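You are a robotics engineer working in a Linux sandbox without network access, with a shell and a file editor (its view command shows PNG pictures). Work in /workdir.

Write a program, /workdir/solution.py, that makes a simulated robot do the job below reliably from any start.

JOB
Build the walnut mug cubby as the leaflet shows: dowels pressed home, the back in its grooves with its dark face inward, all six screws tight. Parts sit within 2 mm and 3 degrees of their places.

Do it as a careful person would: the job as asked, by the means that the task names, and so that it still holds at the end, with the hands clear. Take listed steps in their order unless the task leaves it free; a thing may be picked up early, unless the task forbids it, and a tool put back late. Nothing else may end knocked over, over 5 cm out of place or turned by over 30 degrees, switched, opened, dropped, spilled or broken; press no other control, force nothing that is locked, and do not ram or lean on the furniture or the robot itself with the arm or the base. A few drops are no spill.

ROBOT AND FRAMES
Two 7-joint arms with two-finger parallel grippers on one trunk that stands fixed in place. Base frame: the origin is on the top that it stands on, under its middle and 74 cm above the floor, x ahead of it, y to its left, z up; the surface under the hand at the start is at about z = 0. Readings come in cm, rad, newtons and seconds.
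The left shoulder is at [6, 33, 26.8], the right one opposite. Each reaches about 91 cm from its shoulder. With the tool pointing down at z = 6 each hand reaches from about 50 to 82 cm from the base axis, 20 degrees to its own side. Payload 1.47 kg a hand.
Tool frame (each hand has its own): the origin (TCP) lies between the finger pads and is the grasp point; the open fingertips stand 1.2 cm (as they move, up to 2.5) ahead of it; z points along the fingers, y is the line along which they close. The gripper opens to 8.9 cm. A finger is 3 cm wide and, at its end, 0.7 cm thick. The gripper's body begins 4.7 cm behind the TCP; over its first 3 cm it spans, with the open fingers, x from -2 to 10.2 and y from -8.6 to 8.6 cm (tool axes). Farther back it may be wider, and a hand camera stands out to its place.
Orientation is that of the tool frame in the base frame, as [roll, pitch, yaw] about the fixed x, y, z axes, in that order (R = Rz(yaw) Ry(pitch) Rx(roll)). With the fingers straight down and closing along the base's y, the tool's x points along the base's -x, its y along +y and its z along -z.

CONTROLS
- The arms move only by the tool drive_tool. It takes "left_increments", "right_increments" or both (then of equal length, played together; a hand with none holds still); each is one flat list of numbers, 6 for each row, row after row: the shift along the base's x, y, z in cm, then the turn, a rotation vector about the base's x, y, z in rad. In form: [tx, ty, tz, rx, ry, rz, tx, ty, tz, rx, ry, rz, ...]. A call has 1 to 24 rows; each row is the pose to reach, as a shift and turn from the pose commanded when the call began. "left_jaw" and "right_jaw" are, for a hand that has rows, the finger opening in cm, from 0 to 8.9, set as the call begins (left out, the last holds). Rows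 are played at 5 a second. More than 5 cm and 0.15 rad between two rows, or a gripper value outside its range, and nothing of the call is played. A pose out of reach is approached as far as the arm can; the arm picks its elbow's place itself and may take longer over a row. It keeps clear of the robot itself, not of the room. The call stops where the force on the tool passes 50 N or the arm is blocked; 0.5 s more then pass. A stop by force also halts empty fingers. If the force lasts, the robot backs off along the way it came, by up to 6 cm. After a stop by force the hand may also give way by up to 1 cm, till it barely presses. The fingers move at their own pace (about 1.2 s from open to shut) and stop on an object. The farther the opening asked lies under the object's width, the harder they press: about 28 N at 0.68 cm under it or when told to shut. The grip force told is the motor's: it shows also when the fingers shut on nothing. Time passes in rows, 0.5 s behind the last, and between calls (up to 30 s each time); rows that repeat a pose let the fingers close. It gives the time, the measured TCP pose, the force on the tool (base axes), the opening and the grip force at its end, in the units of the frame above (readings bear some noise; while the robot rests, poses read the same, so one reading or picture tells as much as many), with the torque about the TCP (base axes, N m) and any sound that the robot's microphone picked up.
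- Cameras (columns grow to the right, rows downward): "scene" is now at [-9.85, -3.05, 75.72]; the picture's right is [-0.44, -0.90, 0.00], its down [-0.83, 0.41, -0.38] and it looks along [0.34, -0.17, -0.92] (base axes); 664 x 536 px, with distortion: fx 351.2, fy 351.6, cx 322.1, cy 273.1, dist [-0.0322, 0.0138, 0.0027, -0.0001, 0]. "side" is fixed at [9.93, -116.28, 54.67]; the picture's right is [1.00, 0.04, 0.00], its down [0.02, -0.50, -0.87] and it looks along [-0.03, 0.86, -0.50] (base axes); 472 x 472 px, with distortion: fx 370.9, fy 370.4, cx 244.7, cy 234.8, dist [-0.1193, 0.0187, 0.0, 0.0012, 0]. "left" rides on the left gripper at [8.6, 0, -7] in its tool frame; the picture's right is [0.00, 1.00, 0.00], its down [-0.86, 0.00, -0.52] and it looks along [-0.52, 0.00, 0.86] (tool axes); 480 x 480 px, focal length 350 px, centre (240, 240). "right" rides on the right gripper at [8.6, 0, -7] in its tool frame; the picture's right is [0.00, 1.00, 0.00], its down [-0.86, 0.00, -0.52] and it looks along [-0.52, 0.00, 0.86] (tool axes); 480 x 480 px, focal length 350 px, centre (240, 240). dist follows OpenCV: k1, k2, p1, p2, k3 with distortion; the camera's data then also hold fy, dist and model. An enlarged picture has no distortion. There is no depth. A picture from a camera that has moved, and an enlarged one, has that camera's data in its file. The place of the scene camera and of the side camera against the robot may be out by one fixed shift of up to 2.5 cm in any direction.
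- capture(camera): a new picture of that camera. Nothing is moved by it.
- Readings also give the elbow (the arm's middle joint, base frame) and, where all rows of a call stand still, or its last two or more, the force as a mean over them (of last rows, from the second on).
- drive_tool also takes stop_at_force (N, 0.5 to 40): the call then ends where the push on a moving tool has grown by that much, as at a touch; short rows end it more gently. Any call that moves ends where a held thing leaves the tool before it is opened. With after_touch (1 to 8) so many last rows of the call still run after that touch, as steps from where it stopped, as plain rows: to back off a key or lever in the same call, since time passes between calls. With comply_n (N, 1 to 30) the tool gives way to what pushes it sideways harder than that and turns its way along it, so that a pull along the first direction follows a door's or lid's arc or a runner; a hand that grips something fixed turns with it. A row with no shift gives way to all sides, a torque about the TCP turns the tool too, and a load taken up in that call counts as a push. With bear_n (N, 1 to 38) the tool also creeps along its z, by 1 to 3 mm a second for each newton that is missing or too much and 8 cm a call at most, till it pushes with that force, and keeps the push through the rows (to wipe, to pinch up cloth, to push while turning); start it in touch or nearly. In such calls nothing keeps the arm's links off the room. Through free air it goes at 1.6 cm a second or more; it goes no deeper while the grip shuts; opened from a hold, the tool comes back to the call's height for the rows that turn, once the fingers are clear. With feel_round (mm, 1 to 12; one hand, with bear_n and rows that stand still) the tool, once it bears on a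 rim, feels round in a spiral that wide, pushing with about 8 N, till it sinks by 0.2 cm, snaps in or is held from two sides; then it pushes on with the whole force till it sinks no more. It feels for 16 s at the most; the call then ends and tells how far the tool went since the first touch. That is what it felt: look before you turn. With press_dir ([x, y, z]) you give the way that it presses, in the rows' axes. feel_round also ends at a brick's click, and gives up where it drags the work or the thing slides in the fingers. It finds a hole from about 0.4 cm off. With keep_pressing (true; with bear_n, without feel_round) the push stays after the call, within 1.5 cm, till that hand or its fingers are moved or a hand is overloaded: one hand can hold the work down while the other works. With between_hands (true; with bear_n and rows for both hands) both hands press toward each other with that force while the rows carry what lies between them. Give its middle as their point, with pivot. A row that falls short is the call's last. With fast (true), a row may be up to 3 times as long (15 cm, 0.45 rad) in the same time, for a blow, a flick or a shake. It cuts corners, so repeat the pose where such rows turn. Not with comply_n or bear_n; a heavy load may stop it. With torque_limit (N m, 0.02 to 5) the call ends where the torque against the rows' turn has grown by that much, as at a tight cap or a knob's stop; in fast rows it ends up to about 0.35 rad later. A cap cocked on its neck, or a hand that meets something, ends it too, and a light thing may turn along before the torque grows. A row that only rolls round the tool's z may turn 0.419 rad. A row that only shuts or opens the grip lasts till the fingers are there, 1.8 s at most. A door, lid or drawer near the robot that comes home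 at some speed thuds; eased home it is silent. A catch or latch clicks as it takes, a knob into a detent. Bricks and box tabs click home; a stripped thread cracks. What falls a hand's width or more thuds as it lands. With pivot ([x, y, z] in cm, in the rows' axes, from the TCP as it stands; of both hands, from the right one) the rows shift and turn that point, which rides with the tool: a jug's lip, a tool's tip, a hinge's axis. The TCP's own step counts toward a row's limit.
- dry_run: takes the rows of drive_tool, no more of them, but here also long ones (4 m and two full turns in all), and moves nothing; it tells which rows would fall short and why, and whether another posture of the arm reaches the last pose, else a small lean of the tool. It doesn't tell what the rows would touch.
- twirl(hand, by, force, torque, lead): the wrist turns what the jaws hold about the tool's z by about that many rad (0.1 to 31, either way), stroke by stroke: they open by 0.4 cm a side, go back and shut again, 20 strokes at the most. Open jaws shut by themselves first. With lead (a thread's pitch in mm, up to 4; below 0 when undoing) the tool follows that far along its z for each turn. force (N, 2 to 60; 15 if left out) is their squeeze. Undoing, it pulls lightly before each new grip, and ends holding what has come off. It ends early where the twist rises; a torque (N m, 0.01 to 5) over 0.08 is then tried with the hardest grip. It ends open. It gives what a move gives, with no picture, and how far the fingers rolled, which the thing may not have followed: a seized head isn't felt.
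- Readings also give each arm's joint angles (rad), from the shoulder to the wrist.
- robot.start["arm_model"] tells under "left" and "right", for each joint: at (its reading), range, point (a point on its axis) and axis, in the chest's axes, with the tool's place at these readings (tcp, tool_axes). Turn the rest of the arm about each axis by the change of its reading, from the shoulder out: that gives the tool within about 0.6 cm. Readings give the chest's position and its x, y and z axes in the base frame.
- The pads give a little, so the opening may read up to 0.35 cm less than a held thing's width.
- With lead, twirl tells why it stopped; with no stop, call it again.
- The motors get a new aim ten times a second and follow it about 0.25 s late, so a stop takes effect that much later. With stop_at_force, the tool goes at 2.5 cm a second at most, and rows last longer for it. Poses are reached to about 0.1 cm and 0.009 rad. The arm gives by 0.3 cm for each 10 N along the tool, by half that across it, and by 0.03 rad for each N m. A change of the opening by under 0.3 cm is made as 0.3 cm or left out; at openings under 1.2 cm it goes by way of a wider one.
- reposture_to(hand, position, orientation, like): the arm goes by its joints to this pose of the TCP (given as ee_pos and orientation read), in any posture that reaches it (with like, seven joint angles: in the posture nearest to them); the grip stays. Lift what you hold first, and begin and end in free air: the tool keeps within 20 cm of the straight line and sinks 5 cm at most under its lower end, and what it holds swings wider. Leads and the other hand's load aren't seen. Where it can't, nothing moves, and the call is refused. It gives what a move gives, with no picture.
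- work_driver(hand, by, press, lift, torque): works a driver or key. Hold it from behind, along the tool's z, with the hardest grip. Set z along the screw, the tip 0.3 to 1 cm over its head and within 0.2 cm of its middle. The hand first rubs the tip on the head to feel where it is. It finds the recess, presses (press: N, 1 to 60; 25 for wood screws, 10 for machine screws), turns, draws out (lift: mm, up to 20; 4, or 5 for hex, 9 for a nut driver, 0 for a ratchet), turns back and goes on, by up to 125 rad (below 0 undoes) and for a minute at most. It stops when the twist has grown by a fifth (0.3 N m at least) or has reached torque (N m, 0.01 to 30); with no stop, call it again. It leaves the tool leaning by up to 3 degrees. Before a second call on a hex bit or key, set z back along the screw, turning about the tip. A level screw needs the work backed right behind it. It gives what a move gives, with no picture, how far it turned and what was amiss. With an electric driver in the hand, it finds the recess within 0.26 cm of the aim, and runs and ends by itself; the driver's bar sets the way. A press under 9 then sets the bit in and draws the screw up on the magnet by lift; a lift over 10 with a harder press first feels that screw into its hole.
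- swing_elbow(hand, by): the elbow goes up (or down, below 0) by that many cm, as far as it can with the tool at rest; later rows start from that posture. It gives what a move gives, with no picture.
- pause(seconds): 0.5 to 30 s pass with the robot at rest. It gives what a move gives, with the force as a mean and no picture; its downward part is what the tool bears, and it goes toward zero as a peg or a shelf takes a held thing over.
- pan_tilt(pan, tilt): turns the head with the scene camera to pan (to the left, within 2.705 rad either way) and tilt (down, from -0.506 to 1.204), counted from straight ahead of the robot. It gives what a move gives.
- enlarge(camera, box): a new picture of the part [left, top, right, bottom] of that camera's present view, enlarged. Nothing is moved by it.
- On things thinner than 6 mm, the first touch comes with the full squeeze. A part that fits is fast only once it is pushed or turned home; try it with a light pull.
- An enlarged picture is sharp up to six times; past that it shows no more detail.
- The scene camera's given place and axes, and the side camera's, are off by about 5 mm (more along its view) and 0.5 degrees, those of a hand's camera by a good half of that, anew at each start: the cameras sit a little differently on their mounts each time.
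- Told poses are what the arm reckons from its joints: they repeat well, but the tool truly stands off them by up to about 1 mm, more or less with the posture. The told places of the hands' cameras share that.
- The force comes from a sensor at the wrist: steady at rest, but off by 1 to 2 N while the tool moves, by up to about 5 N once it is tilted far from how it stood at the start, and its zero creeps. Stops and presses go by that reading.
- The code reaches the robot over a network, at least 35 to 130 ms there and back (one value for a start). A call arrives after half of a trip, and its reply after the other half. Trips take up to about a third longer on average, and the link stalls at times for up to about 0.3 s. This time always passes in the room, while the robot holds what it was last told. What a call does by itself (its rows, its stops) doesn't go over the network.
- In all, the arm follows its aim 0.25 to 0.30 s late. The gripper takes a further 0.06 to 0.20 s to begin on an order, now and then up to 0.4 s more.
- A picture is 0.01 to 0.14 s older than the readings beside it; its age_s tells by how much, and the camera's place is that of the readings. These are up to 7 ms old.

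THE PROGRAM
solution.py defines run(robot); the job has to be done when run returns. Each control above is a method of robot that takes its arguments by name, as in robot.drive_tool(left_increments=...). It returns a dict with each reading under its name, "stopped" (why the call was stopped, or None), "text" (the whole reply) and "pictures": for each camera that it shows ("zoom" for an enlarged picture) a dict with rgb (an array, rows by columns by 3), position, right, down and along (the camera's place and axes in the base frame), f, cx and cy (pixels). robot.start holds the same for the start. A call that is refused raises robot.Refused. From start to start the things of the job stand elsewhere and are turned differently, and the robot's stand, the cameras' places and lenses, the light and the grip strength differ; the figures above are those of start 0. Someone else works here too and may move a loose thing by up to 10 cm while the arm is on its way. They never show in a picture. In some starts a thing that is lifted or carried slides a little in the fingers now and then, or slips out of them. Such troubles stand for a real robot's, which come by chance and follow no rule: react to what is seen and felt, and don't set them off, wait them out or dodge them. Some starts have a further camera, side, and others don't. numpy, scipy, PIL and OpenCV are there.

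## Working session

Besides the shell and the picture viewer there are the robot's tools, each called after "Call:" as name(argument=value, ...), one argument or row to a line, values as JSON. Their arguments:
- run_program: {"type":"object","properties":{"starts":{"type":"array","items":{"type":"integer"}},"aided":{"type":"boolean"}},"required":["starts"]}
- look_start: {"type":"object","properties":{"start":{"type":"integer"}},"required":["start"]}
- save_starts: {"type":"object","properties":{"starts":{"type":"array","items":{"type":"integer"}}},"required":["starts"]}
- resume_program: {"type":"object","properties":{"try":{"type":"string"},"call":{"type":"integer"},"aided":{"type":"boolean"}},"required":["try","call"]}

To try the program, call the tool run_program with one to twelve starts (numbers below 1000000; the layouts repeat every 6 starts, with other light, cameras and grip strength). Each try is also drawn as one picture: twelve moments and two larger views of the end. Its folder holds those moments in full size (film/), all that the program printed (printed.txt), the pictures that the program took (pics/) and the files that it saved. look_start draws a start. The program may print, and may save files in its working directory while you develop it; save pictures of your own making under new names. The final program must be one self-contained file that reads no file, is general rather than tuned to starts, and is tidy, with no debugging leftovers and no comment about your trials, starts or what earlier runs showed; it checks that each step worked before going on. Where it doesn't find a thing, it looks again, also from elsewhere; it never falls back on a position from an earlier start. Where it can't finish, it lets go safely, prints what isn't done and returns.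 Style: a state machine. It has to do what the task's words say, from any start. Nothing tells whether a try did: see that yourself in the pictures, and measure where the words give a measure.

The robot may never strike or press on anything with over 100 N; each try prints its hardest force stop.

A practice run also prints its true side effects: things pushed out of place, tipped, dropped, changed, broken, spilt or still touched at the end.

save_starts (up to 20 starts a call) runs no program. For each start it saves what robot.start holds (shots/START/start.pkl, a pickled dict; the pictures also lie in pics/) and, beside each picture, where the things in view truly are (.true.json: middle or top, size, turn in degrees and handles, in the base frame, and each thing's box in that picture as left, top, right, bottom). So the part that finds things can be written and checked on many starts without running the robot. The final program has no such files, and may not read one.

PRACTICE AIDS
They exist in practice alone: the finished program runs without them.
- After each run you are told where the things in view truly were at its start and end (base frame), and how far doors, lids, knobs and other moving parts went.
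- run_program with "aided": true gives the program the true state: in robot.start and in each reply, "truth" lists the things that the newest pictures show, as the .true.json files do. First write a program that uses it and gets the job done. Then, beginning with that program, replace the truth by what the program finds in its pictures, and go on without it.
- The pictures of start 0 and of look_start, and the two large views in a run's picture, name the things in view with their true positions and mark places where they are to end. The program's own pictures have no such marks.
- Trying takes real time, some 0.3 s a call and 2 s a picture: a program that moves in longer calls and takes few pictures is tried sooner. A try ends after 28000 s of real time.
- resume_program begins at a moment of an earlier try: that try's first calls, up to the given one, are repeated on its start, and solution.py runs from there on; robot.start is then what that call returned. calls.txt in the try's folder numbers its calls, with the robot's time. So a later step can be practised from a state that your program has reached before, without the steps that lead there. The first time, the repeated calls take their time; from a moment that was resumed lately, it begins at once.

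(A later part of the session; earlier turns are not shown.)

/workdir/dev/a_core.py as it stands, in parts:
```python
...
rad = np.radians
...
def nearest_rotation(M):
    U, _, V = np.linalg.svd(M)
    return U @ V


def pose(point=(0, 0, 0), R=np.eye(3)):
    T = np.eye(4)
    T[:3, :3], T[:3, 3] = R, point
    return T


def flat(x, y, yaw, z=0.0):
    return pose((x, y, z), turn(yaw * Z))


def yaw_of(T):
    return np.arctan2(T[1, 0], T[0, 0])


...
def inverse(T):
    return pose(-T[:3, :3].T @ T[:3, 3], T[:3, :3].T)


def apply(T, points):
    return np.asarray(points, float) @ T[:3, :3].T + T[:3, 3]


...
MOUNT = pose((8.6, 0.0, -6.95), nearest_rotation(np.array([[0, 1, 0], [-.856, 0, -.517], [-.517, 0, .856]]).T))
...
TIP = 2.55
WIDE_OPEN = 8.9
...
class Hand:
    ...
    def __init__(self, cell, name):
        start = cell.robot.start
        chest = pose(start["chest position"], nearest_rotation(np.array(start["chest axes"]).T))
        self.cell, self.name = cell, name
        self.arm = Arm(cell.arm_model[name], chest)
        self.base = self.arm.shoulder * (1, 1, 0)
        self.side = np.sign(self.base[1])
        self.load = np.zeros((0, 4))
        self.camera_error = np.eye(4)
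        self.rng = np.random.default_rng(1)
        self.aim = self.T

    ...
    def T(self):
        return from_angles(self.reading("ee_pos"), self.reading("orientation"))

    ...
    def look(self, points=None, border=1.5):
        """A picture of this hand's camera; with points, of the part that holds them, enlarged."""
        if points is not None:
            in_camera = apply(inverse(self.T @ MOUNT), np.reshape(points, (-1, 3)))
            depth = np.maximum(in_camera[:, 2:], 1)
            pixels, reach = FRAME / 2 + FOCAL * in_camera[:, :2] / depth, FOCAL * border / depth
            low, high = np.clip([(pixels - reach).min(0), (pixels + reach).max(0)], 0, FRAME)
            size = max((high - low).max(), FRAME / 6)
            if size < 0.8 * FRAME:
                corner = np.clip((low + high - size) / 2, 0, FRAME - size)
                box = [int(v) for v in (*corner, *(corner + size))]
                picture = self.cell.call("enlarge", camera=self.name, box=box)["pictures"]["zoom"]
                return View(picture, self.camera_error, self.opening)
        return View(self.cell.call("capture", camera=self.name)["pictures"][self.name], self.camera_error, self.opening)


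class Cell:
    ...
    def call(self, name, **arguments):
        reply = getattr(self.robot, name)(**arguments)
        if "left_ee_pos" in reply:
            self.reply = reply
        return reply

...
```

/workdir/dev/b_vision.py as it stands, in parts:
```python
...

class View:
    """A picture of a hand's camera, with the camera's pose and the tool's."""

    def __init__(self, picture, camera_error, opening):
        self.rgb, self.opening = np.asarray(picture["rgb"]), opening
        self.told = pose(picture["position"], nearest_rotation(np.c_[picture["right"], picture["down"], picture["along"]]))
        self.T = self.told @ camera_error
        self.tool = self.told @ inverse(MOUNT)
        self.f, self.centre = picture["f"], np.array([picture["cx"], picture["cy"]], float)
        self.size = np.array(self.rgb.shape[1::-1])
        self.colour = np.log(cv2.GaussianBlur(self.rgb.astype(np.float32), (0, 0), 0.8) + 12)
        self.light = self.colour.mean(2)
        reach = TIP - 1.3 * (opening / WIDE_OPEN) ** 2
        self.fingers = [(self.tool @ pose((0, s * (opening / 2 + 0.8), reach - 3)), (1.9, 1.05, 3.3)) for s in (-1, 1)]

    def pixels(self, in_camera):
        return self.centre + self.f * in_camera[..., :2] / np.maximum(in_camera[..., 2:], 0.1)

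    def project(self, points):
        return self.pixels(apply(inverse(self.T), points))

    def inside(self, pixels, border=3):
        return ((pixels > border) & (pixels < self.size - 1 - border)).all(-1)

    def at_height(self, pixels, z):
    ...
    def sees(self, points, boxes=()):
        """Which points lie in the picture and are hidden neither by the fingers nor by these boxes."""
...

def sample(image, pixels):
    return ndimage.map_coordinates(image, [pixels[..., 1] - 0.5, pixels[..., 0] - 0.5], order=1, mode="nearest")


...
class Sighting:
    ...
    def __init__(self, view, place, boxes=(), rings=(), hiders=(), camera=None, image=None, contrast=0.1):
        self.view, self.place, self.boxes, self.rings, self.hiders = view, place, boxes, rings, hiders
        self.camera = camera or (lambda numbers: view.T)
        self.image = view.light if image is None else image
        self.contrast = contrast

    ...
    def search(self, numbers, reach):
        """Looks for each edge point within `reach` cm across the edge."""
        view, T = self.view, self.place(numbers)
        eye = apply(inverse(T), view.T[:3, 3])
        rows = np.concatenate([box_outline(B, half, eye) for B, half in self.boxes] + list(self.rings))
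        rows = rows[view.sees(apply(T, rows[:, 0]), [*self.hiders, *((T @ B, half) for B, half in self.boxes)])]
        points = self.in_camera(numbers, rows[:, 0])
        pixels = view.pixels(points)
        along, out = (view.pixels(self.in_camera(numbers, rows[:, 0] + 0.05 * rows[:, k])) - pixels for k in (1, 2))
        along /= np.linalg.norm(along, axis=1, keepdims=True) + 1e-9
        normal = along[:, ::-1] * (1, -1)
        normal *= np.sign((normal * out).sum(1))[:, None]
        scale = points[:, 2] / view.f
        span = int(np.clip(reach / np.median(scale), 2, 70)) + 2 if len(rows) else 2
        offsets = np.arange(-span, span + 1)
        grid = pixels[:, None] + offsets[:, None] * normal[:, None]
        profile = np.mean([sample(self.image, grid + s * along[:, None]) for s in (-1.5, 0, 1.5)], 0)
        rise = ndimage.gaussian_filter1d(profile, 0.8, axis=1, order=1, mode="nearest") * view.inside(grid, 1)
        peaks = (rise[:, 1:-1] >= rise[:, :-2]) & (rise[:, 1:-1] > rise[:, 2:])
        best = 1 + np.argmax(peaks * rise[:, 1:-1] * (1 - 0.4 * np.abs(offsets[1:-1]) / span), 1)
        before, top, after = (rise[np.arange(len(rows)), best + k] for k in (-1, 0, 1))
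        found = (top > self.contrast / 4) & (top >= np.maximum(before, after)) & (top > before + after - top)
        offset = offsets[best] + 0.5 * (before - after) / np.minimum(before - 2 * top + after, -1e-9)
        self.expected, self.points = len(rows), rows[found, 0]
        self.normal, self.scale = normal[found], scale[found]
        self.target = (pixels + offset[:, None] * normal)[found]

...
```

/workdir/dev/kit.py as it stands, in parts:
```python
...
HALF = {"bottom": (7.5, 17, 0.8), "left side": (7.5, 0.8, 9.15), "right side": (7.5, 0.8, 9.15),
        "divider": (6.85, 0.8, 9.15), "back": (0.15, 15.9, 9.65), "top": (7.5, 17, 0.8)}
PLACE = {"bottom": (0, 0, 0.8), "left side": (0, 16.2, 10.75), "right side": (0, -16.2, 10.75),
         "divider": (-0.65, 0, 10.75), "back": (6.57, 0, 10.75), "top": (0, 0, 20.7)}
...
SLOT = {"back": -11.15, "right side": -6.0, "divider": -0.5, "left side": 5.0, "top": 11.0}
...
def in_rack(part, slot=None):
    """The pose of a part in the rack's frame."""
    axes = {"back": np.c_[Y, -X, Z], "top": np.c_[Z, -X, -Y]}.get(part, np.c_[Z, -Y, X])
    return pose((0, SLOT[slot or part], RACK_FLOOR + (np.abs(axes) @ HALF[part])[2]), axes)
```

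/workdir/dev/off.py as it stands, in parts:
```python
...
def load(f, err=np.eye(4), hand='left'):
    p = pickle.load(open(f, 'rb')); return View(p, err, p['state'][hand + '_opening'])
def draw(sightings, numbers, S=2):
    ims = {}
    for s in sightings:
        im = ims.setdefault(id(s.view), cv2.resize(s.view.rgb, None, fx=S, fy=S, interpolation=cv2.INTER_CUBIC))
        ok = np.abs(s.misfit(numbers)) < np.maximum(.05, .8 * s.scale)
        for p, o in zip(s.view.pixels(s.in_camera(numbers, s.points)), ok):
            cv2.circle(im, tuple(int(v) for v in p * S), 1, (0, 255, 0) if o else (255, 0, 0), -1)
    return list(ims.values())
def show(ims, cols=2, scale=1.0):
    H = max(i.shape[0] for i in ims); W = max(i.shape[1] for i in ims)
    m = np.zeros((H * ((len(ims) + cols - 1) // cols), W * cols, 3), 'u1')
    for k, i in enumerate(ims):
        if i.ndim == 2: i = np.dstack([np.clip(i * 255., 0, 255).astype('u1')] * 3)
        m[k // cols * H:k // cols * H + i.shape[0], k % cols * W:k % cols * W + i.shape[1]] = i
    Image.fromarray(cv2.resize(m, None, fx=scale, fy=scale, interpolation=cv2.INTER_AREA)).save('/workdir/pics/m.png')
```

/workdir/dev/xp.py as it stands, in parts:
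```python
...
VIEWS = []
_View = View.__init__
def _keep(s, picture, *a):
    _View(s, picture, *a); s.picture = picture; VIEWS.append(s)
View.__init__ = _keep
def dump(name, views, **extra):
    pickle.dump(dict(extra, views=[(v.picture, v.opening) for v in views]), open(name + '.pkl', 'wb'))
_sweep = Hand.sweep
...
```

Call:
run_program(
  starts=[0,1,2],
)

```text
start 0: the program ran to its end; ended at 33 s after 17 calls; force stops 0; side effects: none; picture: runs/015_start0/film.png
truly, at the start (base frame, cm): cubby bottom middle [20.5, -34.8, 0.8], turned -89.0 degrees; cubby side middle [26.2, 17.7, 8.3], turned 8.0 degrees; cubby side middle [27.8, 6.8, 8.3], turned 8.0 degrees; cubby divider middle [27.0, 12.3, 7.7], turned 8.0 degrees; cubby back middle [28.6, 1.6, 10.5], turned 8.0 degrees; cubby top middle [25.4, 23.6, 8.3], turned 8.0 degrees; wooden dowel middle [8.0, -61.6, 3.0], turned -119.0 degrees; wooden dowel middle [6.5, -64.2, 3.0], turned -119.0 degrees; wooden dowel middle [2.1, -72.1, 3.0], turned -119.0 degrees; wooden dowel middle [0.6, -74.7, 3.0], turned -119.0 degrees; wooden dowel middle [7.7, -68.3, 3.0], turned -119.0 degrees; wooden dowel middle [6.2, -70.9, 3.0], turned -119.0 degrees; cross screwdriver middle [31.0, -65.9, 10.1], turned -90.0 degrees; leaflet middle [50.6, -36.3, 13.3], turned -83.0 degrees; electric cross screwdriver middle [30.9, -74.3, 15.9], turned -90.0 degrees; way bar (green end pushed in: it drives in; red: o middle [30.4, -74.3, 10.8], slid to 0.5 (shut -0.5, open 0.5)
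truly, at the end (base frame, cm): cubby bottom middle [20.5, -34.8, 0.8], turned -89.0 degrees; cubby side middle [26.2, 17.7, 8.3], turned 8.0 degrees; cubby side middle [27.8, 6.8, 8.3], turned 8.0 degrees; cubby divider middle [27.0, 12.3, 7.7], turned 8.0 degrees; cubby back middle [28.6, 1.6, 10.5], turned 8.0 degrees; cubby top middle [25.4, 23.6, 8.3], turned 8.0 degrees; wooden dowel middle [8.0, -61.6, 3.0], turned -119.0 degrees; wooden dowel middle [6.5, -64.2, 3.0], turned -119.0 degrees; wooden dowel middle [2.1, -72.1, 3.0], turned -119.0 degrees; wooden dowel middle [0.6, -74.7, 3.0], turned -119.0 degrees; wooden dowel middle [7.7, -68.3, 3.0], turned -119.0 degrees; wooden dowel middle [6.2, -70.9, 3.0], turned -119.0 degrees; electric cross screwdriver middle [30.9, -74.3, 15.9], turned -90.0 degrees; cross screwdriver middle [31.0, -65.9, 10.1], turned -90.0 degrees; way bar (green end pushed in: it drives in; red: o middle [30.4, -74.3, 10.8], slid to 0.5 (shut -0.5, open 0.5)
truly, parts that move: way bar (green end pushed in: it drives in; red: o slides from -5 (shut) to 5 (open) mm: 5 at the start, 5 to 5 on the way, 5 at the end
[-1.288 -0.384 -0.044  1.778  0.508  1.597 -1.278]
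[ 1.269 -0.442  0.047  1.826 -0.503  1.604  1.255]
[-0.12  -1.166 -0.002  2.22   0.061  1.552 -0.11 ]
[-1.278 -0.382 -0.051  1.777  0.508  1.6   -1.272]
[-0.122 -1.166 -0.003  2.22   0.065  1.548 -0.108]
time 18.492014169692993 32.7

start 1: the program ran to its end; ended at 35 s after 19 calls; force stops 0; side effects: none; picture: runs/015_start1/film.png
truly, at the start (base frame, cm): cubby bottom middle [22.3, 27.4, 0.8], turned -90.0 degrees; cubby side middle [26.8, 73.3, 8.3], turned 5.0 degrees; cubby side middle [27.8, 62.3, 8.3], turned 5.0 degrees; cubby divider middle [27.3, 67.8, 7.7], turned 5.0 degrees; cubby back middle [28.3, 57.1, 10.5], turned 5.0 degrees; cubby top middle [26.2, 79.2, 8.3], turned 5.0 degrees; wooden dowel middle [9.1, 2.0, 3.0], turned -95.0 degrees; wooden dowel middle [8.8, -1.0, 3.0], turned -95.0 degrees; wooden dowel middle [8.1, -9.9, 3.0], turned -95.0 degrees; wooden dowel middle [7.8, -12.9, 3.0], turned -95.0 degrees; wooden dowel middle [11.6, -4.2, 3.0], turned -95.0 degrees; wooden dowel middle [11.3, -7.2, 3.0], turned -95.0 degrees; cross screwdriver middle [31.0, -5.9, 10.1], turned -90.0 degrees; electric cross screwdriver middle [30.9, -14.3, 15.9], turned -90.0 degrees; way bar (green end pushed in: it drives in; red: o middle [30.4, -14.3, 10.8], slid to 0.5 (shut -0.5, open 0.5); tool block middle [31.0, -10.0, 3.5], turned -90.0 degrees
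truly, at the end (base frame, cm): cubby bottom middle [22.3, 27.4, 0.8], turned -90.0 degrees; cubby side middle [26.8, 73.3, 8.3], turned 5.0 degrees; cubby side middle [27.8, 62.3, 8.3], turned 5.0 degrees; cubby divider middle [27.3, 67.8, 7.7], turned 5.0 degrees; cubby back middle [28.3, 57.1, 10.5], turned 5.0 degrees; cubby top middle [26.2, 79.2, 8.3], turned 5.0 degrees; wooden dowel middle [9.1, 2.0, 3.0], turned -95.0 degrees; wooden dowel middle [8.8, -1.0, 3.0], turned -95.0 degrees; wooden dowel middle [8.1, -9.9, 3.0], turned -95.0 degrees; wooden dowel middle [7.8, -12.9, 3.0], turned -95.0 degrees; wooden dowel middle [11.6, -4.2, 3.0], turned -95.0 degrees; wooden dowel middle [11.3, -7.2, 3.0], turned -95.0 degrees
truly, parts that move: way bar (green end pushed in: it drives in; red: o slides from -5 (shut) to 5 (open) mm: 5 at the start, 5 to 5 on the way, 5 at the end
[-1.285 -0.382 -0.049  1.778  0.51   1.6   -1.276]
[ 1.269 -0.447  0.045  1.829 -0.503  1.599  1.253]
[-0.124 -1.168  0.     2.22   0.065  1.55  -0.108]
[-1.276 -0.386 -0.052  1.78   0.504  1.595 -1.274]
[-0.12  -1.169 -0.002  2.222  0.061  1.548 -0.106]
time 19.197526931762695 34.8

start 2: the program ran to its end; ended at 29 s after 16 calls; force stops 0; side effects: none; picture: runs/015_start2/film.png
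truly, at the start (base frame, cm): cubby bottom middle [24.1, 23.8, 0.8], turned -78.0 degrees; cubby side middle [19.7, 73.4, 8.3], turned 7.0 degrees; cubby side middle [21.0, 62.5, 8.3], turned 7.0 degrees; cubby divider middle [20.3, 67.9, 7.7], turned 7.0 degrees; cubby back middle [21.6, 57.3, 10.5], turned 7.0 degrees; cubby top middle [19.0, 79.4, 8.3], turned 7.0 degrees; wooden dowel middle [4.7, -10.1, 3.0], turned -53.0 degrees; wooden dowel middle [6.5, -12.5, 3.0], turned -53.0 degrees; wood screw middle [8.3, -14.9, 2.3], turned -53.0 degrees; wood screw middle [10.1, -17.3, 2.3], turned -53.0 degrees; wooden dowel middle [11.9, -19.7, 3.0], turned -53.0 degrees; wooden dowel middle [13.7, -22.1, 3.0], turned -53.0 degrees; wood screw middle [9.0, -10.7, 2.3], turned -53.0 degrees; wooden dowel middle [10.7, -13.1, 3.0], turned -53.0 degrees; wooden dowel middle [12.5, -15.5, 3.0], turned -53.0 degrees; wood screw middle [16.1, -20.3, 2.3], turned -53.0 degrees
truly, at the end (base frame, cm): cubby bottom middle [24.1, 23.8, 0.8], turned -78.0 degrees; cubby side middle [19.7, 73.4, 8.3], turned 7.0 degrees; cubby side middle [21.0, 62.5, 8.3], turned 7.0 degrees; cubby divider middle [20.3, 67.9, 7.7], turned 7.0 degrees; cubby back middle [21.6, 57.3, 10.5], turned 7.0 degrees; cubby top middle [19.0, 79.4, 8.3], turned 7.0 degrees; wooden dowel middle [4.7, -10.1, 3.0], turned -53.0 degrees; wooden dowel middle [6.5, -12.5, 3.0], turned -53.0 degrees; wood screw middle [8.3, -14.9, 2.3], turned -53.0 degrees; wood screw middle [10.1, -17.3, 2.3], turned -53.0 degrees; wooden dowel middle [11.9, -19.7, 3.0], turned -53.0 degrees; wooden dowel middle [13.7, -22.1, 3.0], turned -53.0 degrees; wood screw middle [9.0, -10.7, 2.3], turned -53.0 degrees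; wooden dowel middle [10.7, -13.1, 3.0], turned -53.0 degrees; wooden dowel middle [12.5, -15.5, 3.0], turned -53.0 degrees; wood screw middle [16.1, -20.3, 2.3], turned -53.0 degrees
sweep left True want [-1.35 -0.38  0.    1.77  0.53  1.61 -1.29] got [-1.03 -0.39 -0.22  1.78  0.42  1.56 -1.21] None
[-1.033 -0.394 -0.22   1.78   0.422  1.564 -1.208]
sweep right True want [ 1.34 -0.44  0.    1.82 -0.53  1.62  1.28] got [ 0.92 -0.47  0.27  1.84 -0.37  1.54  1.14] None
[ 0.915 -0.473  0.272  1.841 -0.372  1.538  1.141]
[-0.12  -1.169 -0.002  2.22   0.061  1.548 -0.11 ]
[-1.279 -0.382 -0.049  1.775  0.504  1.599 -1.276]
[-0.124 -1.164  0.     2.218  0.063  1.55  -0.106]
time 17.614184856414795 28.7
```

```bash
cd /workdir/dev; cat >> off.py <<'EOF'
def loadv(f, err=np.eye(4)):
    d = pickle.load(open(f, 'rb')); return [View(p, err, o) for p, o in d['views']], d
EOF
cat > t2.py <<'EOF'
ims=[]
for s in (0,1,2):
    V,_ = loadv(f'../runs/015_start{s}/survey.pkl'); ims += [V[k].rgb for k in (0,4,1,2,3)]
show(ims,5,.65)
EOF
cat a_core.py kit.py b_vision.py off.py t2.py > t.py; python3 t.py
```

```text
(no output)
```

View /workdir/pics/m.png

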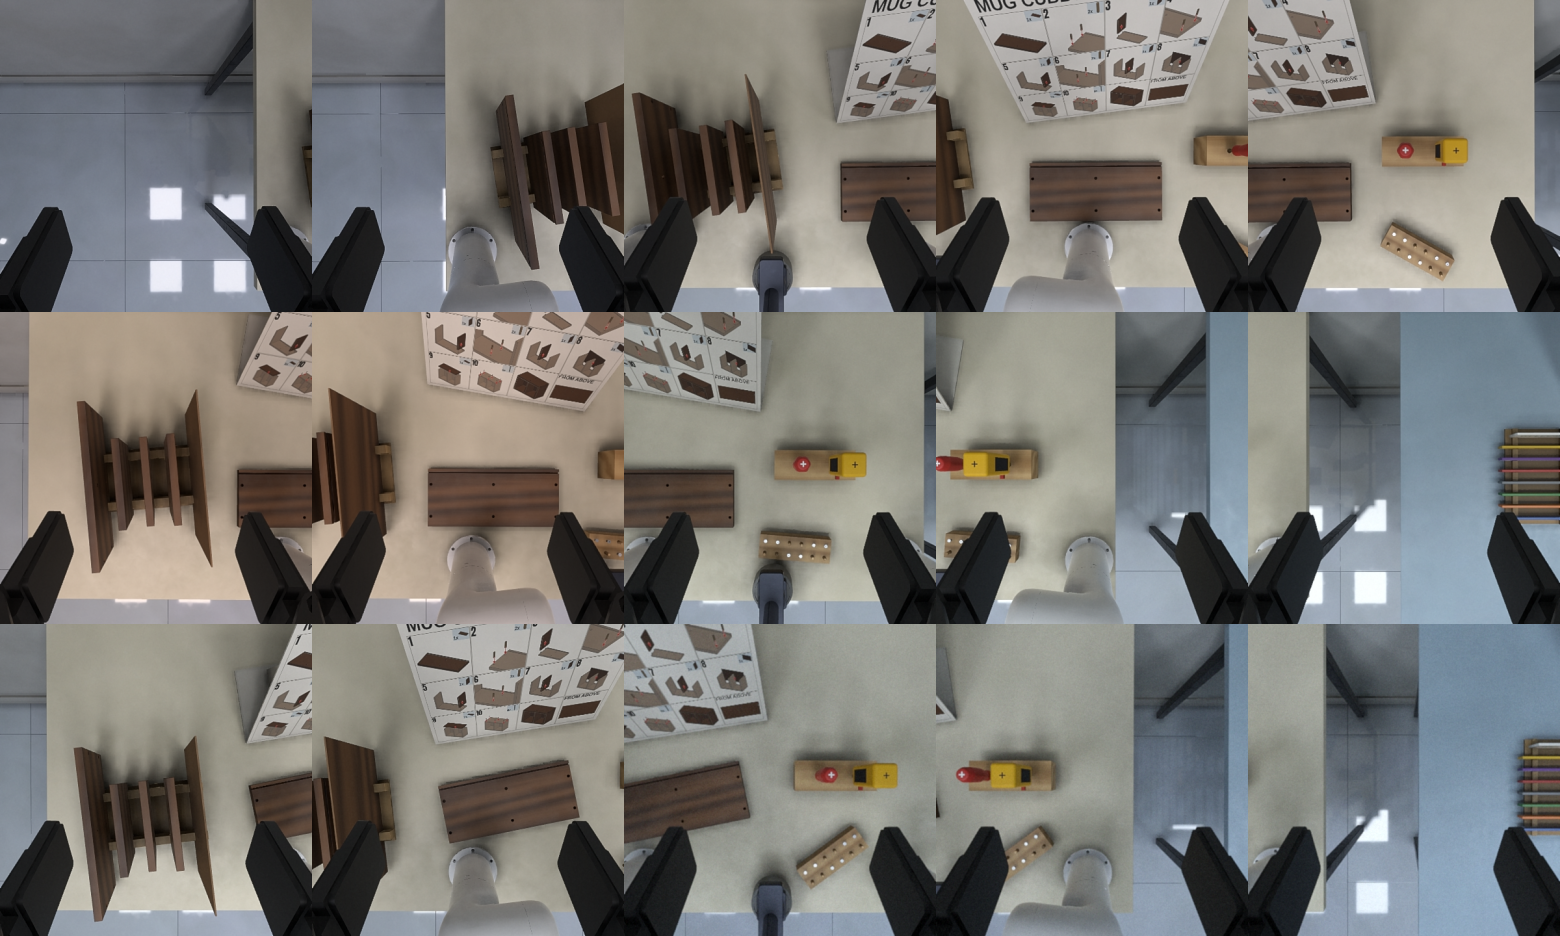

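```bash
cd /workdir/dev; cat > t2.py <<'EOF'
ims=[]
def table(V):
    P = np.stack(np.meshgrid(np.arange(0, 60, 1.), np.arange(-36, 36, 1.), [0.]), -1).reshape(-1, 3)
    C = np.concatenate([v.colour[tuple(v.project(P[v.sees(P)]).astype(int).T[::-1])] for v in V])
    m = np.median(C, 0)
    for r in (.4, .2, .1): 
        m = C[np.abs(C - m - (C-m).mean(1,keepdims=True)*.7).max(1) < r].mean(0)
    return m
for s,k in ((0,2),(0,4),(1,4),(1,1),(2,1)):
    pass
for s,k in ((0,1),(0,3),(1,4),(2,1)):
    V,_ = loadv(f'../runs/015_start{s}/survey.pkl'); 
    m = table([V[0],V[4]] if k in (0,4) else V[1:4]); print(np.exp(m)-12, [np.exp(table([v]))-12 for v in (V[4],V[1],V[2])])
    c = V[k].colour - m
    ims += [V[k].rgb, .5+(c[...,0]-c[...,1])*1.2, .5+(c[...,1]-c[...,2])*1.2, .7+c.mean(2)*.5]
show(ims,4,.7)
EOF
cat a_core.py kit.py b_vision.py off.py t2.py > t.py; python3 t.py
```

```text
[150.559 145.978 135.442] [array([125.828, 121.782, 113.851], dtype=float32), array([147.755, 143.178, 132.127], dtype=float32), array([155.205, 150.71 , 140.974], dtype=float32)]
[150.559 145.978 135.442] [array([125.828, 121.782, 113.851], dtype=float32), array([147.755, 143.178, 132.127], dtype=float32), array([155.205, 150.71 , 140.974], dtype=float32)]
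[162.599 146.37  130.283] [array([163.173, 146.866, 130.661], dtype=float32), array([150.865, 150.191, 137.982], dtype=float32), array([161.076, 160.484, 147.134], dtype=float32)]
[145.906 148.059 140.155] [array([153.014, 149.713, 139.635], dtype=float32), array([146.034, 148.17 , 140.621], dtype=float32), array([145.362, 147.412, 139.251], dtype=float32)]
```

View /workdir/pics/m.png

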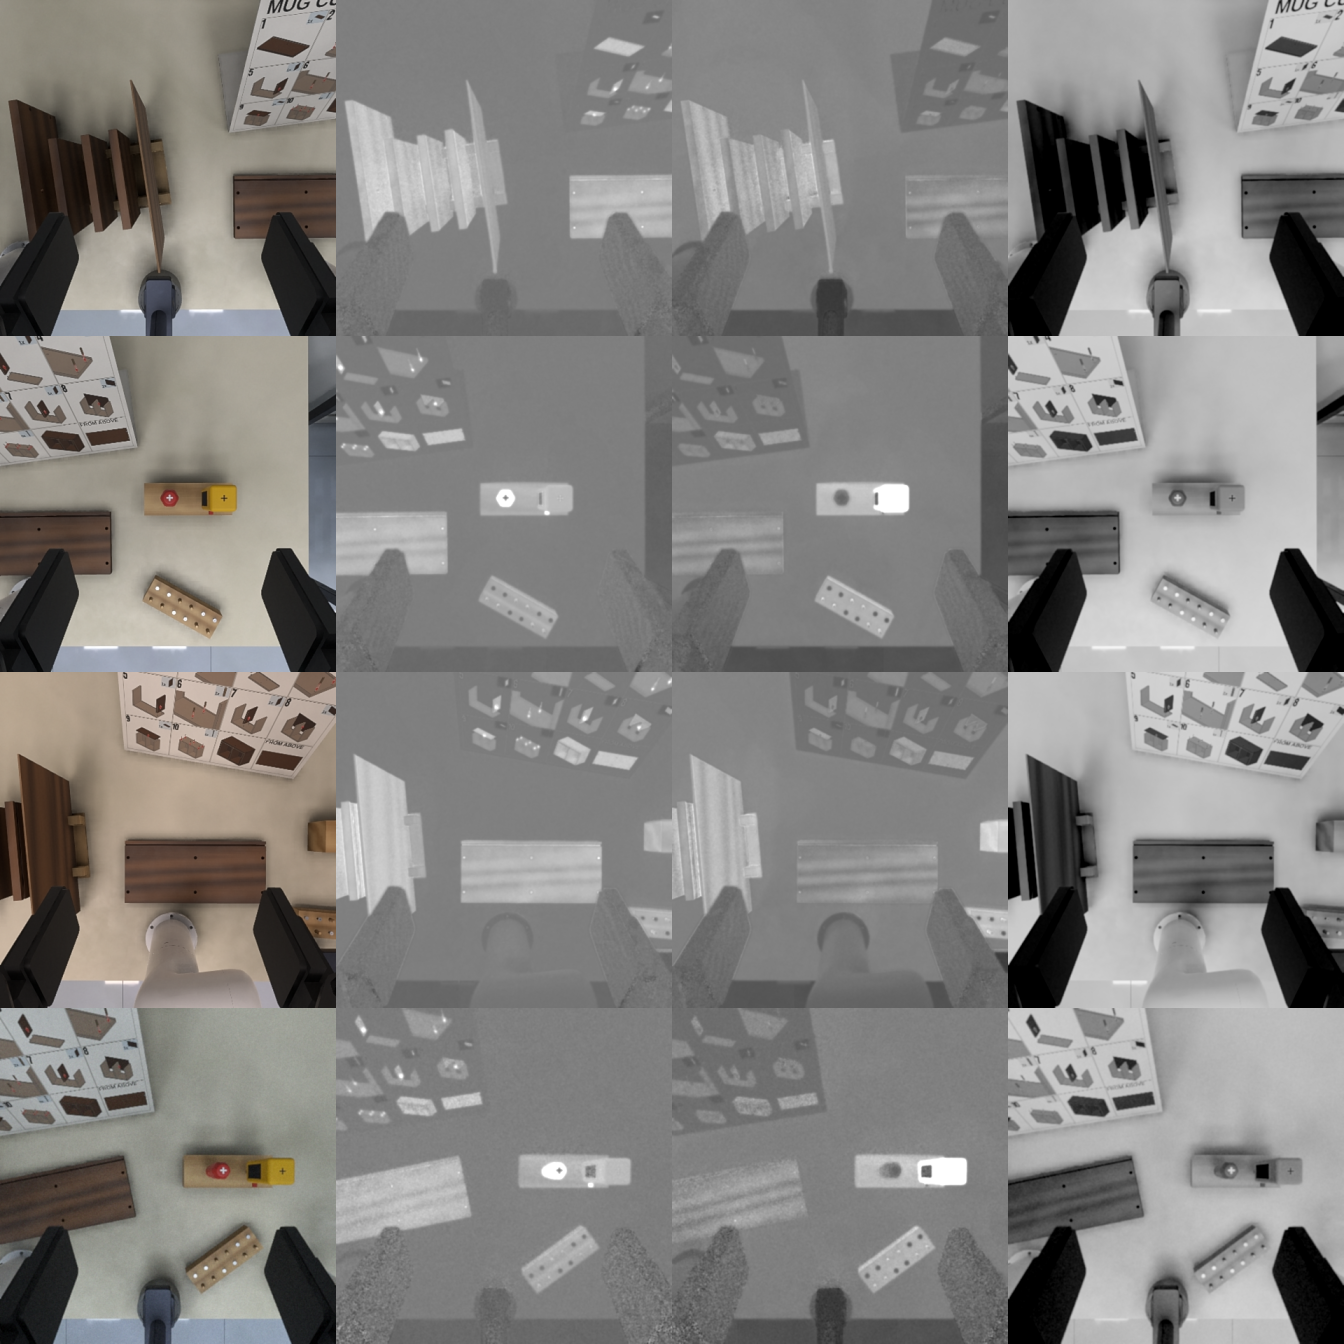

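```bash
cd /workdir/dev; python3 - <<'EOF'
s=open('b_vision.py').read()
a=s.index('class View:'); b=s.index('    def pixels(self')
s=s[:a]+'''class View:
    """A picture of a hand's camera, with the camera's pose and the tool's. Colours count from the table's."""

    def __init__(self, picture, camera_error, table_colour, opening):
        axes = nearest_rotation(np.c_[picture["right"], picture["down"], picture["along"]])
        self.told = pose(picture["position"], axes)
        self.T, self.tool = self.told @ camera_error, self.told @ inverse(MOUNT)
        self.f, self.centre = picture["f"], np.array([picture["cx"], picture["cy"]], float)
        self.rgb = cv2.GaussianBlur(np.asarray(picture["rgb"], np.float32), (0, 0), 0.8)
        self.size = np.array(self.rgb.shape[1::-1])
        self.grey = self.rgb.mean(2) + 12
        self.colour = np.log(self.rgb / table_colour * np.mean(table_colour) + 12)
        self.red, self.yellow = np.moveaxis(self.colour[..., :2] - self.colour[..., 1:], 2, 0)
        reach = TIP - 1.3 * (opening / WIDE_OPEN) ** 2
        self.fingers = [(self.tool @ pose((0, s * (opening / 2 + 0.8), reach - 4)), (1.8, 0.95, 4.2)) for s in (-1, 1)]

'''+s[b:]
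s=s.replace('''def sample(image, pixels):''','''def table_colour(views):
    """The commonest colour in the middle of the table."""
    points = np.mgrid[0:60, -36:36, 0:1].reshape(3, -1).T.astype(float)
    colours = np.concatenate([view.rgb[tuple(view.project(points[view.sees(points)]).astype(int).T[::-1])]
                              for view in views])
    colours = np.log(colours + 1)
    middle = np.median(colours, 0)
    for spread in (0.3, 0.15, 0.08):
        off = colours - middle
        middle = colours[np.abs(off - 0.7 * off.mean(1, keepdims=True)).max(1) < spread].mean(0)
    return np.exp(middle)


def corners(T, half):
    return apply(T, np.mgrid[-1:2:2, -1:2:2, -1:2:2].reshape(3, -1).T * half)


def is_wood(view):
    return view.red > 0.1


def is_pale_wood(view):
    return (view.red > 0.08) & (view.yellow > 0.08) & (view.grey > 0.4 * np.percentile(view.grey, 70))


def is_yellow(view):
    return view.yellow > 0.65


def is_not_table(view):
    return (np.abs(cv2.blur(view.red, (3, 3))) > 0.05) | (np.abs(cv2.blur(view.yellow, (3, 3))) > 0.05)


class Silhouettes:
    """Finds where on the table a thing stands by laying its shape over the patches of its colour."""

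    SHRINK = 3

    def __init__(self, views, colour, solids, hiders=()):
        self.views, self.solids = views, [np.array(solid, float) for solid in solids]
        self.middle = np.concatenate(self.solids).mean(0)
        self.masks = [cv2.resize(colour(view).astype(np.float32), tuple(view.size // self.SHRINK),
                                 interpolation=cv2.INTER_AREA) for view in views]
        self.clear = [1 - self.draw(view, [corners(*box) for box in (*view.fingers, *hiders)]) for view in views]

    def draw(self, view, solids):
        canvas = np.zeros(view.size[::-1] // self.SHRINK, np.uint8)
        for solid in solids:
            outline = cv2.convexHull(np.clip((view.project(solid) / self.SHRINK - 0.5) * 8, -3e4, 3e4).astype(np.int32))
            cv2.fillConvexPoly(canvas, outline, 1, shift=3)
        return canvas

    def score(self, place):
        """The share of the colour inside the shape, less its share in a band around it."""
        T, sums = flat(*place), np.zeros(4)
        solids = [apply(T, solid) for solid in self.solids]
        for view, mask, clear in zip(self.views, self.masks, self.clear):
            if view.inside(view.project(apply(T, self.middle)), -0.25 * view.size[0]):
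                shape = self.draw(view, solids)
                band = (cv2.dilate(shape, np.ones((7, 7))) - shape) & clear
                shape &= clear
                sums += [cv2.mean(mask, shape)[0] * shape.sum(), shape.sum(), cv2.mean(mask, band)[0] * band.sum(), band.sum()]
        return sums[0] / (sums[1] + 15) - (sums[2] + 10) / (sums[3] + 20)

    def find(self, low, high, yaws, spacing):
        """The best pose with x and y between these bounds, and its score."""
        grid = np.mgrid[low[0]:high[0]:spacing, low[1]:high[1]:spacing, 0:1].reshape(3, -1).T
        probes = grid + (0, 0, self.middle[2])
        hits, misses = np.zeros((2, len(grid)))
        for view, mask in zip(self.views, self.masks):
            seen = view.sees(probes)
            on = sample(cv2.dilate(mask, np.ones((3, 3))), view.project(probes) / self.SHRINK) > 0.5
            hits, misses = hits + (seen & on), misses + (seen & ~on)
        places = [(x, y, yaw) for x, y, _ in grid[hits > 2 * misses] for yaw in yaws]
        if not places:
            return None, 0.0
        best = [self.climb(np.array(place), spacing) for place in sorted(places, key=self.score)[-4:]]
        score, place = max(best, key=lambda found: found[0])
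        return flat(*place), score

    def climb(self, place, step):
        score, size = self.score(place), np.linalg.norm(np.ptp(np.concatenate(self.solids), axis=0)[:2]) / 2
        while step > 0.15:
            tries = [place + s * step * d for d in np.diag([1, 1, 1 / size]) for s in (-1, 1)]
            scores = [self.score(p) for p in tries]
            if max(scores) > score:
                score, place = max(scores), tries[int(np.argmax(scores))]
            else:
                step /= 2
        return score, place


def sample(image, pixels):''')
s=s.replace('self.image = view.light if image is None else image','self.image = view.grey if image is None else image')
s=s.replace('''        rise = ndimage.gaussian_filter1d(profile, 0.8, axis=1, order=1, mode="nearest") * view.inside(grid, 1)
''','''        rise = ndimage.gaussian_filter1d(profile, 0.8, axis=1, order=1, mode="nearest") * view.inside(grid, 1)
        rise /= np.sqrt(ndimage.gaussian_filter1d(profile, 6, axis=1, mode="nearest") * np.median(self.image))
''')
open('b_vision.py','w').write(s)
s=open('a_core.py').read()
s=s.replace('''        self.camera_error = np.eye(4)
''','''        self.camera_error, self.table_colour = np.eye(4), np.ones(3)
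''')
s=s.replace('''                picture = self.cell.call("enlarge", camera=self.name, box=box)["pictures"]["zoom"]
                return View(picture, self.camera_error, self.opening)
        return View(self.cell.call("capture", camera=self.name)["pictures"][self.name], self.camera_error, self.opening)
''','''                return self.view(self.cell.call("enlarge", camera=self.name, box=box)["pictures"]["zoom"])
        return self.view(self.cell.call("capture", camera=self.name)["pictures"][self.name])

    def view(self, picture):
        return View(picture, self.camera_error, self.table_colour, self.opening)
''')
open('a_core.py','w').write(s)
s=open('b_vision.py').read()
s=s.replace('''        self.told = pose(picture["position"], axes)
''','''        self.picture, self.told = picture, pose(picture["position"], axes)
''')
open('b_vision.py','w').write(s)
s=open('xp.py').read()
s=s.replace("    _View(s, picture, *a); s.picture = picture; VIEWS.append(s)","    _View(s, picture, *a); s.args = a; VIEWS.append(s)").replace("views=[(v.picture, v.opening) for v in views]","views=[(v.picture, *v.args) for v in views]")
open('xp.py','w').write(s)
s=open('off.py').read()
s=s.replace("return View(p, err, p['state'][hand + '_opening'])","return View(p, err, np.array([162.6,146.4,130.3]), p['state'][hand + '_opening'])")
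s=s[:s.index('def loadv')]+'''def loadv(f):
    d = pickle.load(open(f, 'rb')); return [View(*v) if len(v) == 4 else View(v[0], np.eye(4), np.ones(3), v[1]) for v in d['views']], d
'''
s=s.replace("cv2.resize(s.view.rgb, None","cv2.resize(np.asarray(s.view.picture['rgb']), None")
open('off.py','w').write(s)
EOF
cat >> kit.py <<'EOF'


RACK_BASE = [(pose((0, 0, 0.4)), (7, 14.5, 0.4))] + [(pose((x, 0, 2)), (1.5, 14.5, 2)) for x in (-5.5, 5.5)]
STAND = (pose((0, 0, 1.55)), (3, 9, 1.55))
BLOCK = (pose((0, 0, 3.5)), (3.5, 9.5, 3.5))
DRIVER = (pose((0, 0, 15.9)), (2.1, 2.1, 6.7))
LEAFLET = [(x, y, z) for x, z in ((-9.65, 0), (9.65, 0), (0, 26.5)) for y in (-21, 21)]
EOF
cat > t2.py <<'EOF'
import sys
ims=[]
for s in (0,1,2):
    V,_ = loadv(f'../runs/015_start{s}/survey.pkl')
    for ks in ((0,4),(1,2,3)):
        m = table_colour([V[k] for k in ks])
        for k in ks: V[k] = View(V[k].picture, np.eye(4), m, 8.9)
    def go(name, colour, solids, low, high, yaws, spacing, hiders=()):
        t=time.time(); S = Silhouettes(V, colour, solids, hiders); T, sc = S.find(low, high, rad(yaws), spacing)
        print(s, name, T[:2,3].round(1), np.degrees(yaw_of(T)).round(1), round(sc,2), round(time.time()-t,2)); return T
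    rack = go('rack', is_wood, [corners(in_rack(p), HALF[p]) for p in SLOT]+[corners(*b) for b in RACK_BASE], (10,-90),(50,90), (-24,0,24), 5)
    hid = [(rack@in_rack(p), HALF[p]) for p in SLOT]
    go('bottom', is_wood, [corners(pose(PLACE['bottom']), HALF['bottom'])], (10,-70),(50,70), (-30,0,30), 4, hid)
    d = go('driver', is_yellow, [corners(*DRIVER)], (0,-95),(60,95), (0,), 2.5)
    b = go('block', is_wood, [corners(*BLOCK)], d[:2,3]-8, d[:2,3]+8, (-60,-30,0,30,60,90), 2.5, [(d@DRIVER[0], DRIVER[1])])
    go('stand', is_pale_wood, [corners(*STAND)], (-3,-95),(50,95), (-60,-30,0,30,60,90), 2.5, hid+[(b@BLOCK[0], BLOCK[1])])
    go('leaflet', is_not_table, [LEAFLET], (38,-60),(72,60), (-15,15), 6)
EOF
cat a_core.py kit.py b_vision.py off.py t2.py > t.py; python3 t.py
```

```text
0 rack [26.7 12.5] 8.4 0.9 2.23
0 bottom [ 20.5 -35.2] 0.0 0.93 0.7
0 driver [ 30.9 -74.5] 12.1 0.56 0.34
0 block [ 31.1 -70.5] -1.8 0.88 0.51
0 stand [  5.8 -69.4] -30.9 0.81 0.87
0 leaflet [ 51.5 -35.8] 7.1 0.59 0.52
1 rack [27.2 68.1] 4.8 0.88 0.98
1 bottom [22.2 27.2] 0.0 0.92 0.45
1 driver [ 30.6 -13.8] -179.1 0.56 0.28
1 block [ 30.8 -10.3] -0.1 0.82 0.64
1 stand [ 9.8 -5.6] -3.8 0.78 1.94
1 leaflet [58.2 21.4] -10.1 0.61 0.77
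2 rack [21.1 65.3] 20.8 0.49 1.85
2 bottom [24.2 23.5] 11.5 0.92 1.07
2 driver [ 30.6 -19.2] 87.4 0.57 0.45
2 block [ 30.8 -15.2] 0.0 0.83 0.7
2 stand [ 10.1 -15. ] 37.5 0.78 1.61
2 leaflet [53.  23.2] 7.3 0.42 0.61
```

```bash
cd /workdir; ls runs/015_start2 runs/015_start2/pics runs/011_start1/pics | head -50; cat runs/015_start2/calls.txt | tail -5; cat runs/011_start1/pics/*zoom.json | head -c 700; df -h /workdir | tail -1; du -sh runs
```

```text
runs/011_start1/pics:
149_zoom.json
149_zoom.png
161_left.json
161_left.png
163_left.json
163_left.png
165_right.json
165_right.png
175_right.json
175_right.png
176_left.json
176_left.png
177_right.json
177_right.png
178_zoom.json
178_zoom.png

runs/015_start2:
calls.txt
film
film.png
pics
printed.txt
solution.py
survey.pkl

runs/015_start2/pics:
000_left.json
000_left.png
000_right.json
000_right.png
000_scene.json
000_scene.png
000_side.json
000_side.png
005_left.json
005_left.png
009_right.json
009_right.png
012_right.json
012_right.png
016_right.json
016_right.png
020_left.json
020_left.png
12 24.2 s reposture_to
13 24.4 s capture
14 26.9 s drive_tool
15 28.7 s reposture_to
16 28.7 s capture
{"position": [41.14, 39.86, 17.39], "right": [0.0, -1.0, 0.008], "down": [-0.8521, 0.0042, 0.5234], "along": [-0.5234, -0.0068, -0.8521], "f": 1886.5, "cx": 215.7, "cy": 323.6, "age_s": 0.021}{"position": [19.96, 7.97, 21.96], "right": [0.9711, -0.2387, 0.0009], "down": [-0.0925, -0.3798, -0.9205], "along": [0.2201, 0.8937, -0.3909], "f": 987.6, "cx": 234.4, "cy": 142.6, "age_s": 0.035}/dev/vda        252G  1.6G   80G   2% /
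188M	runs
```

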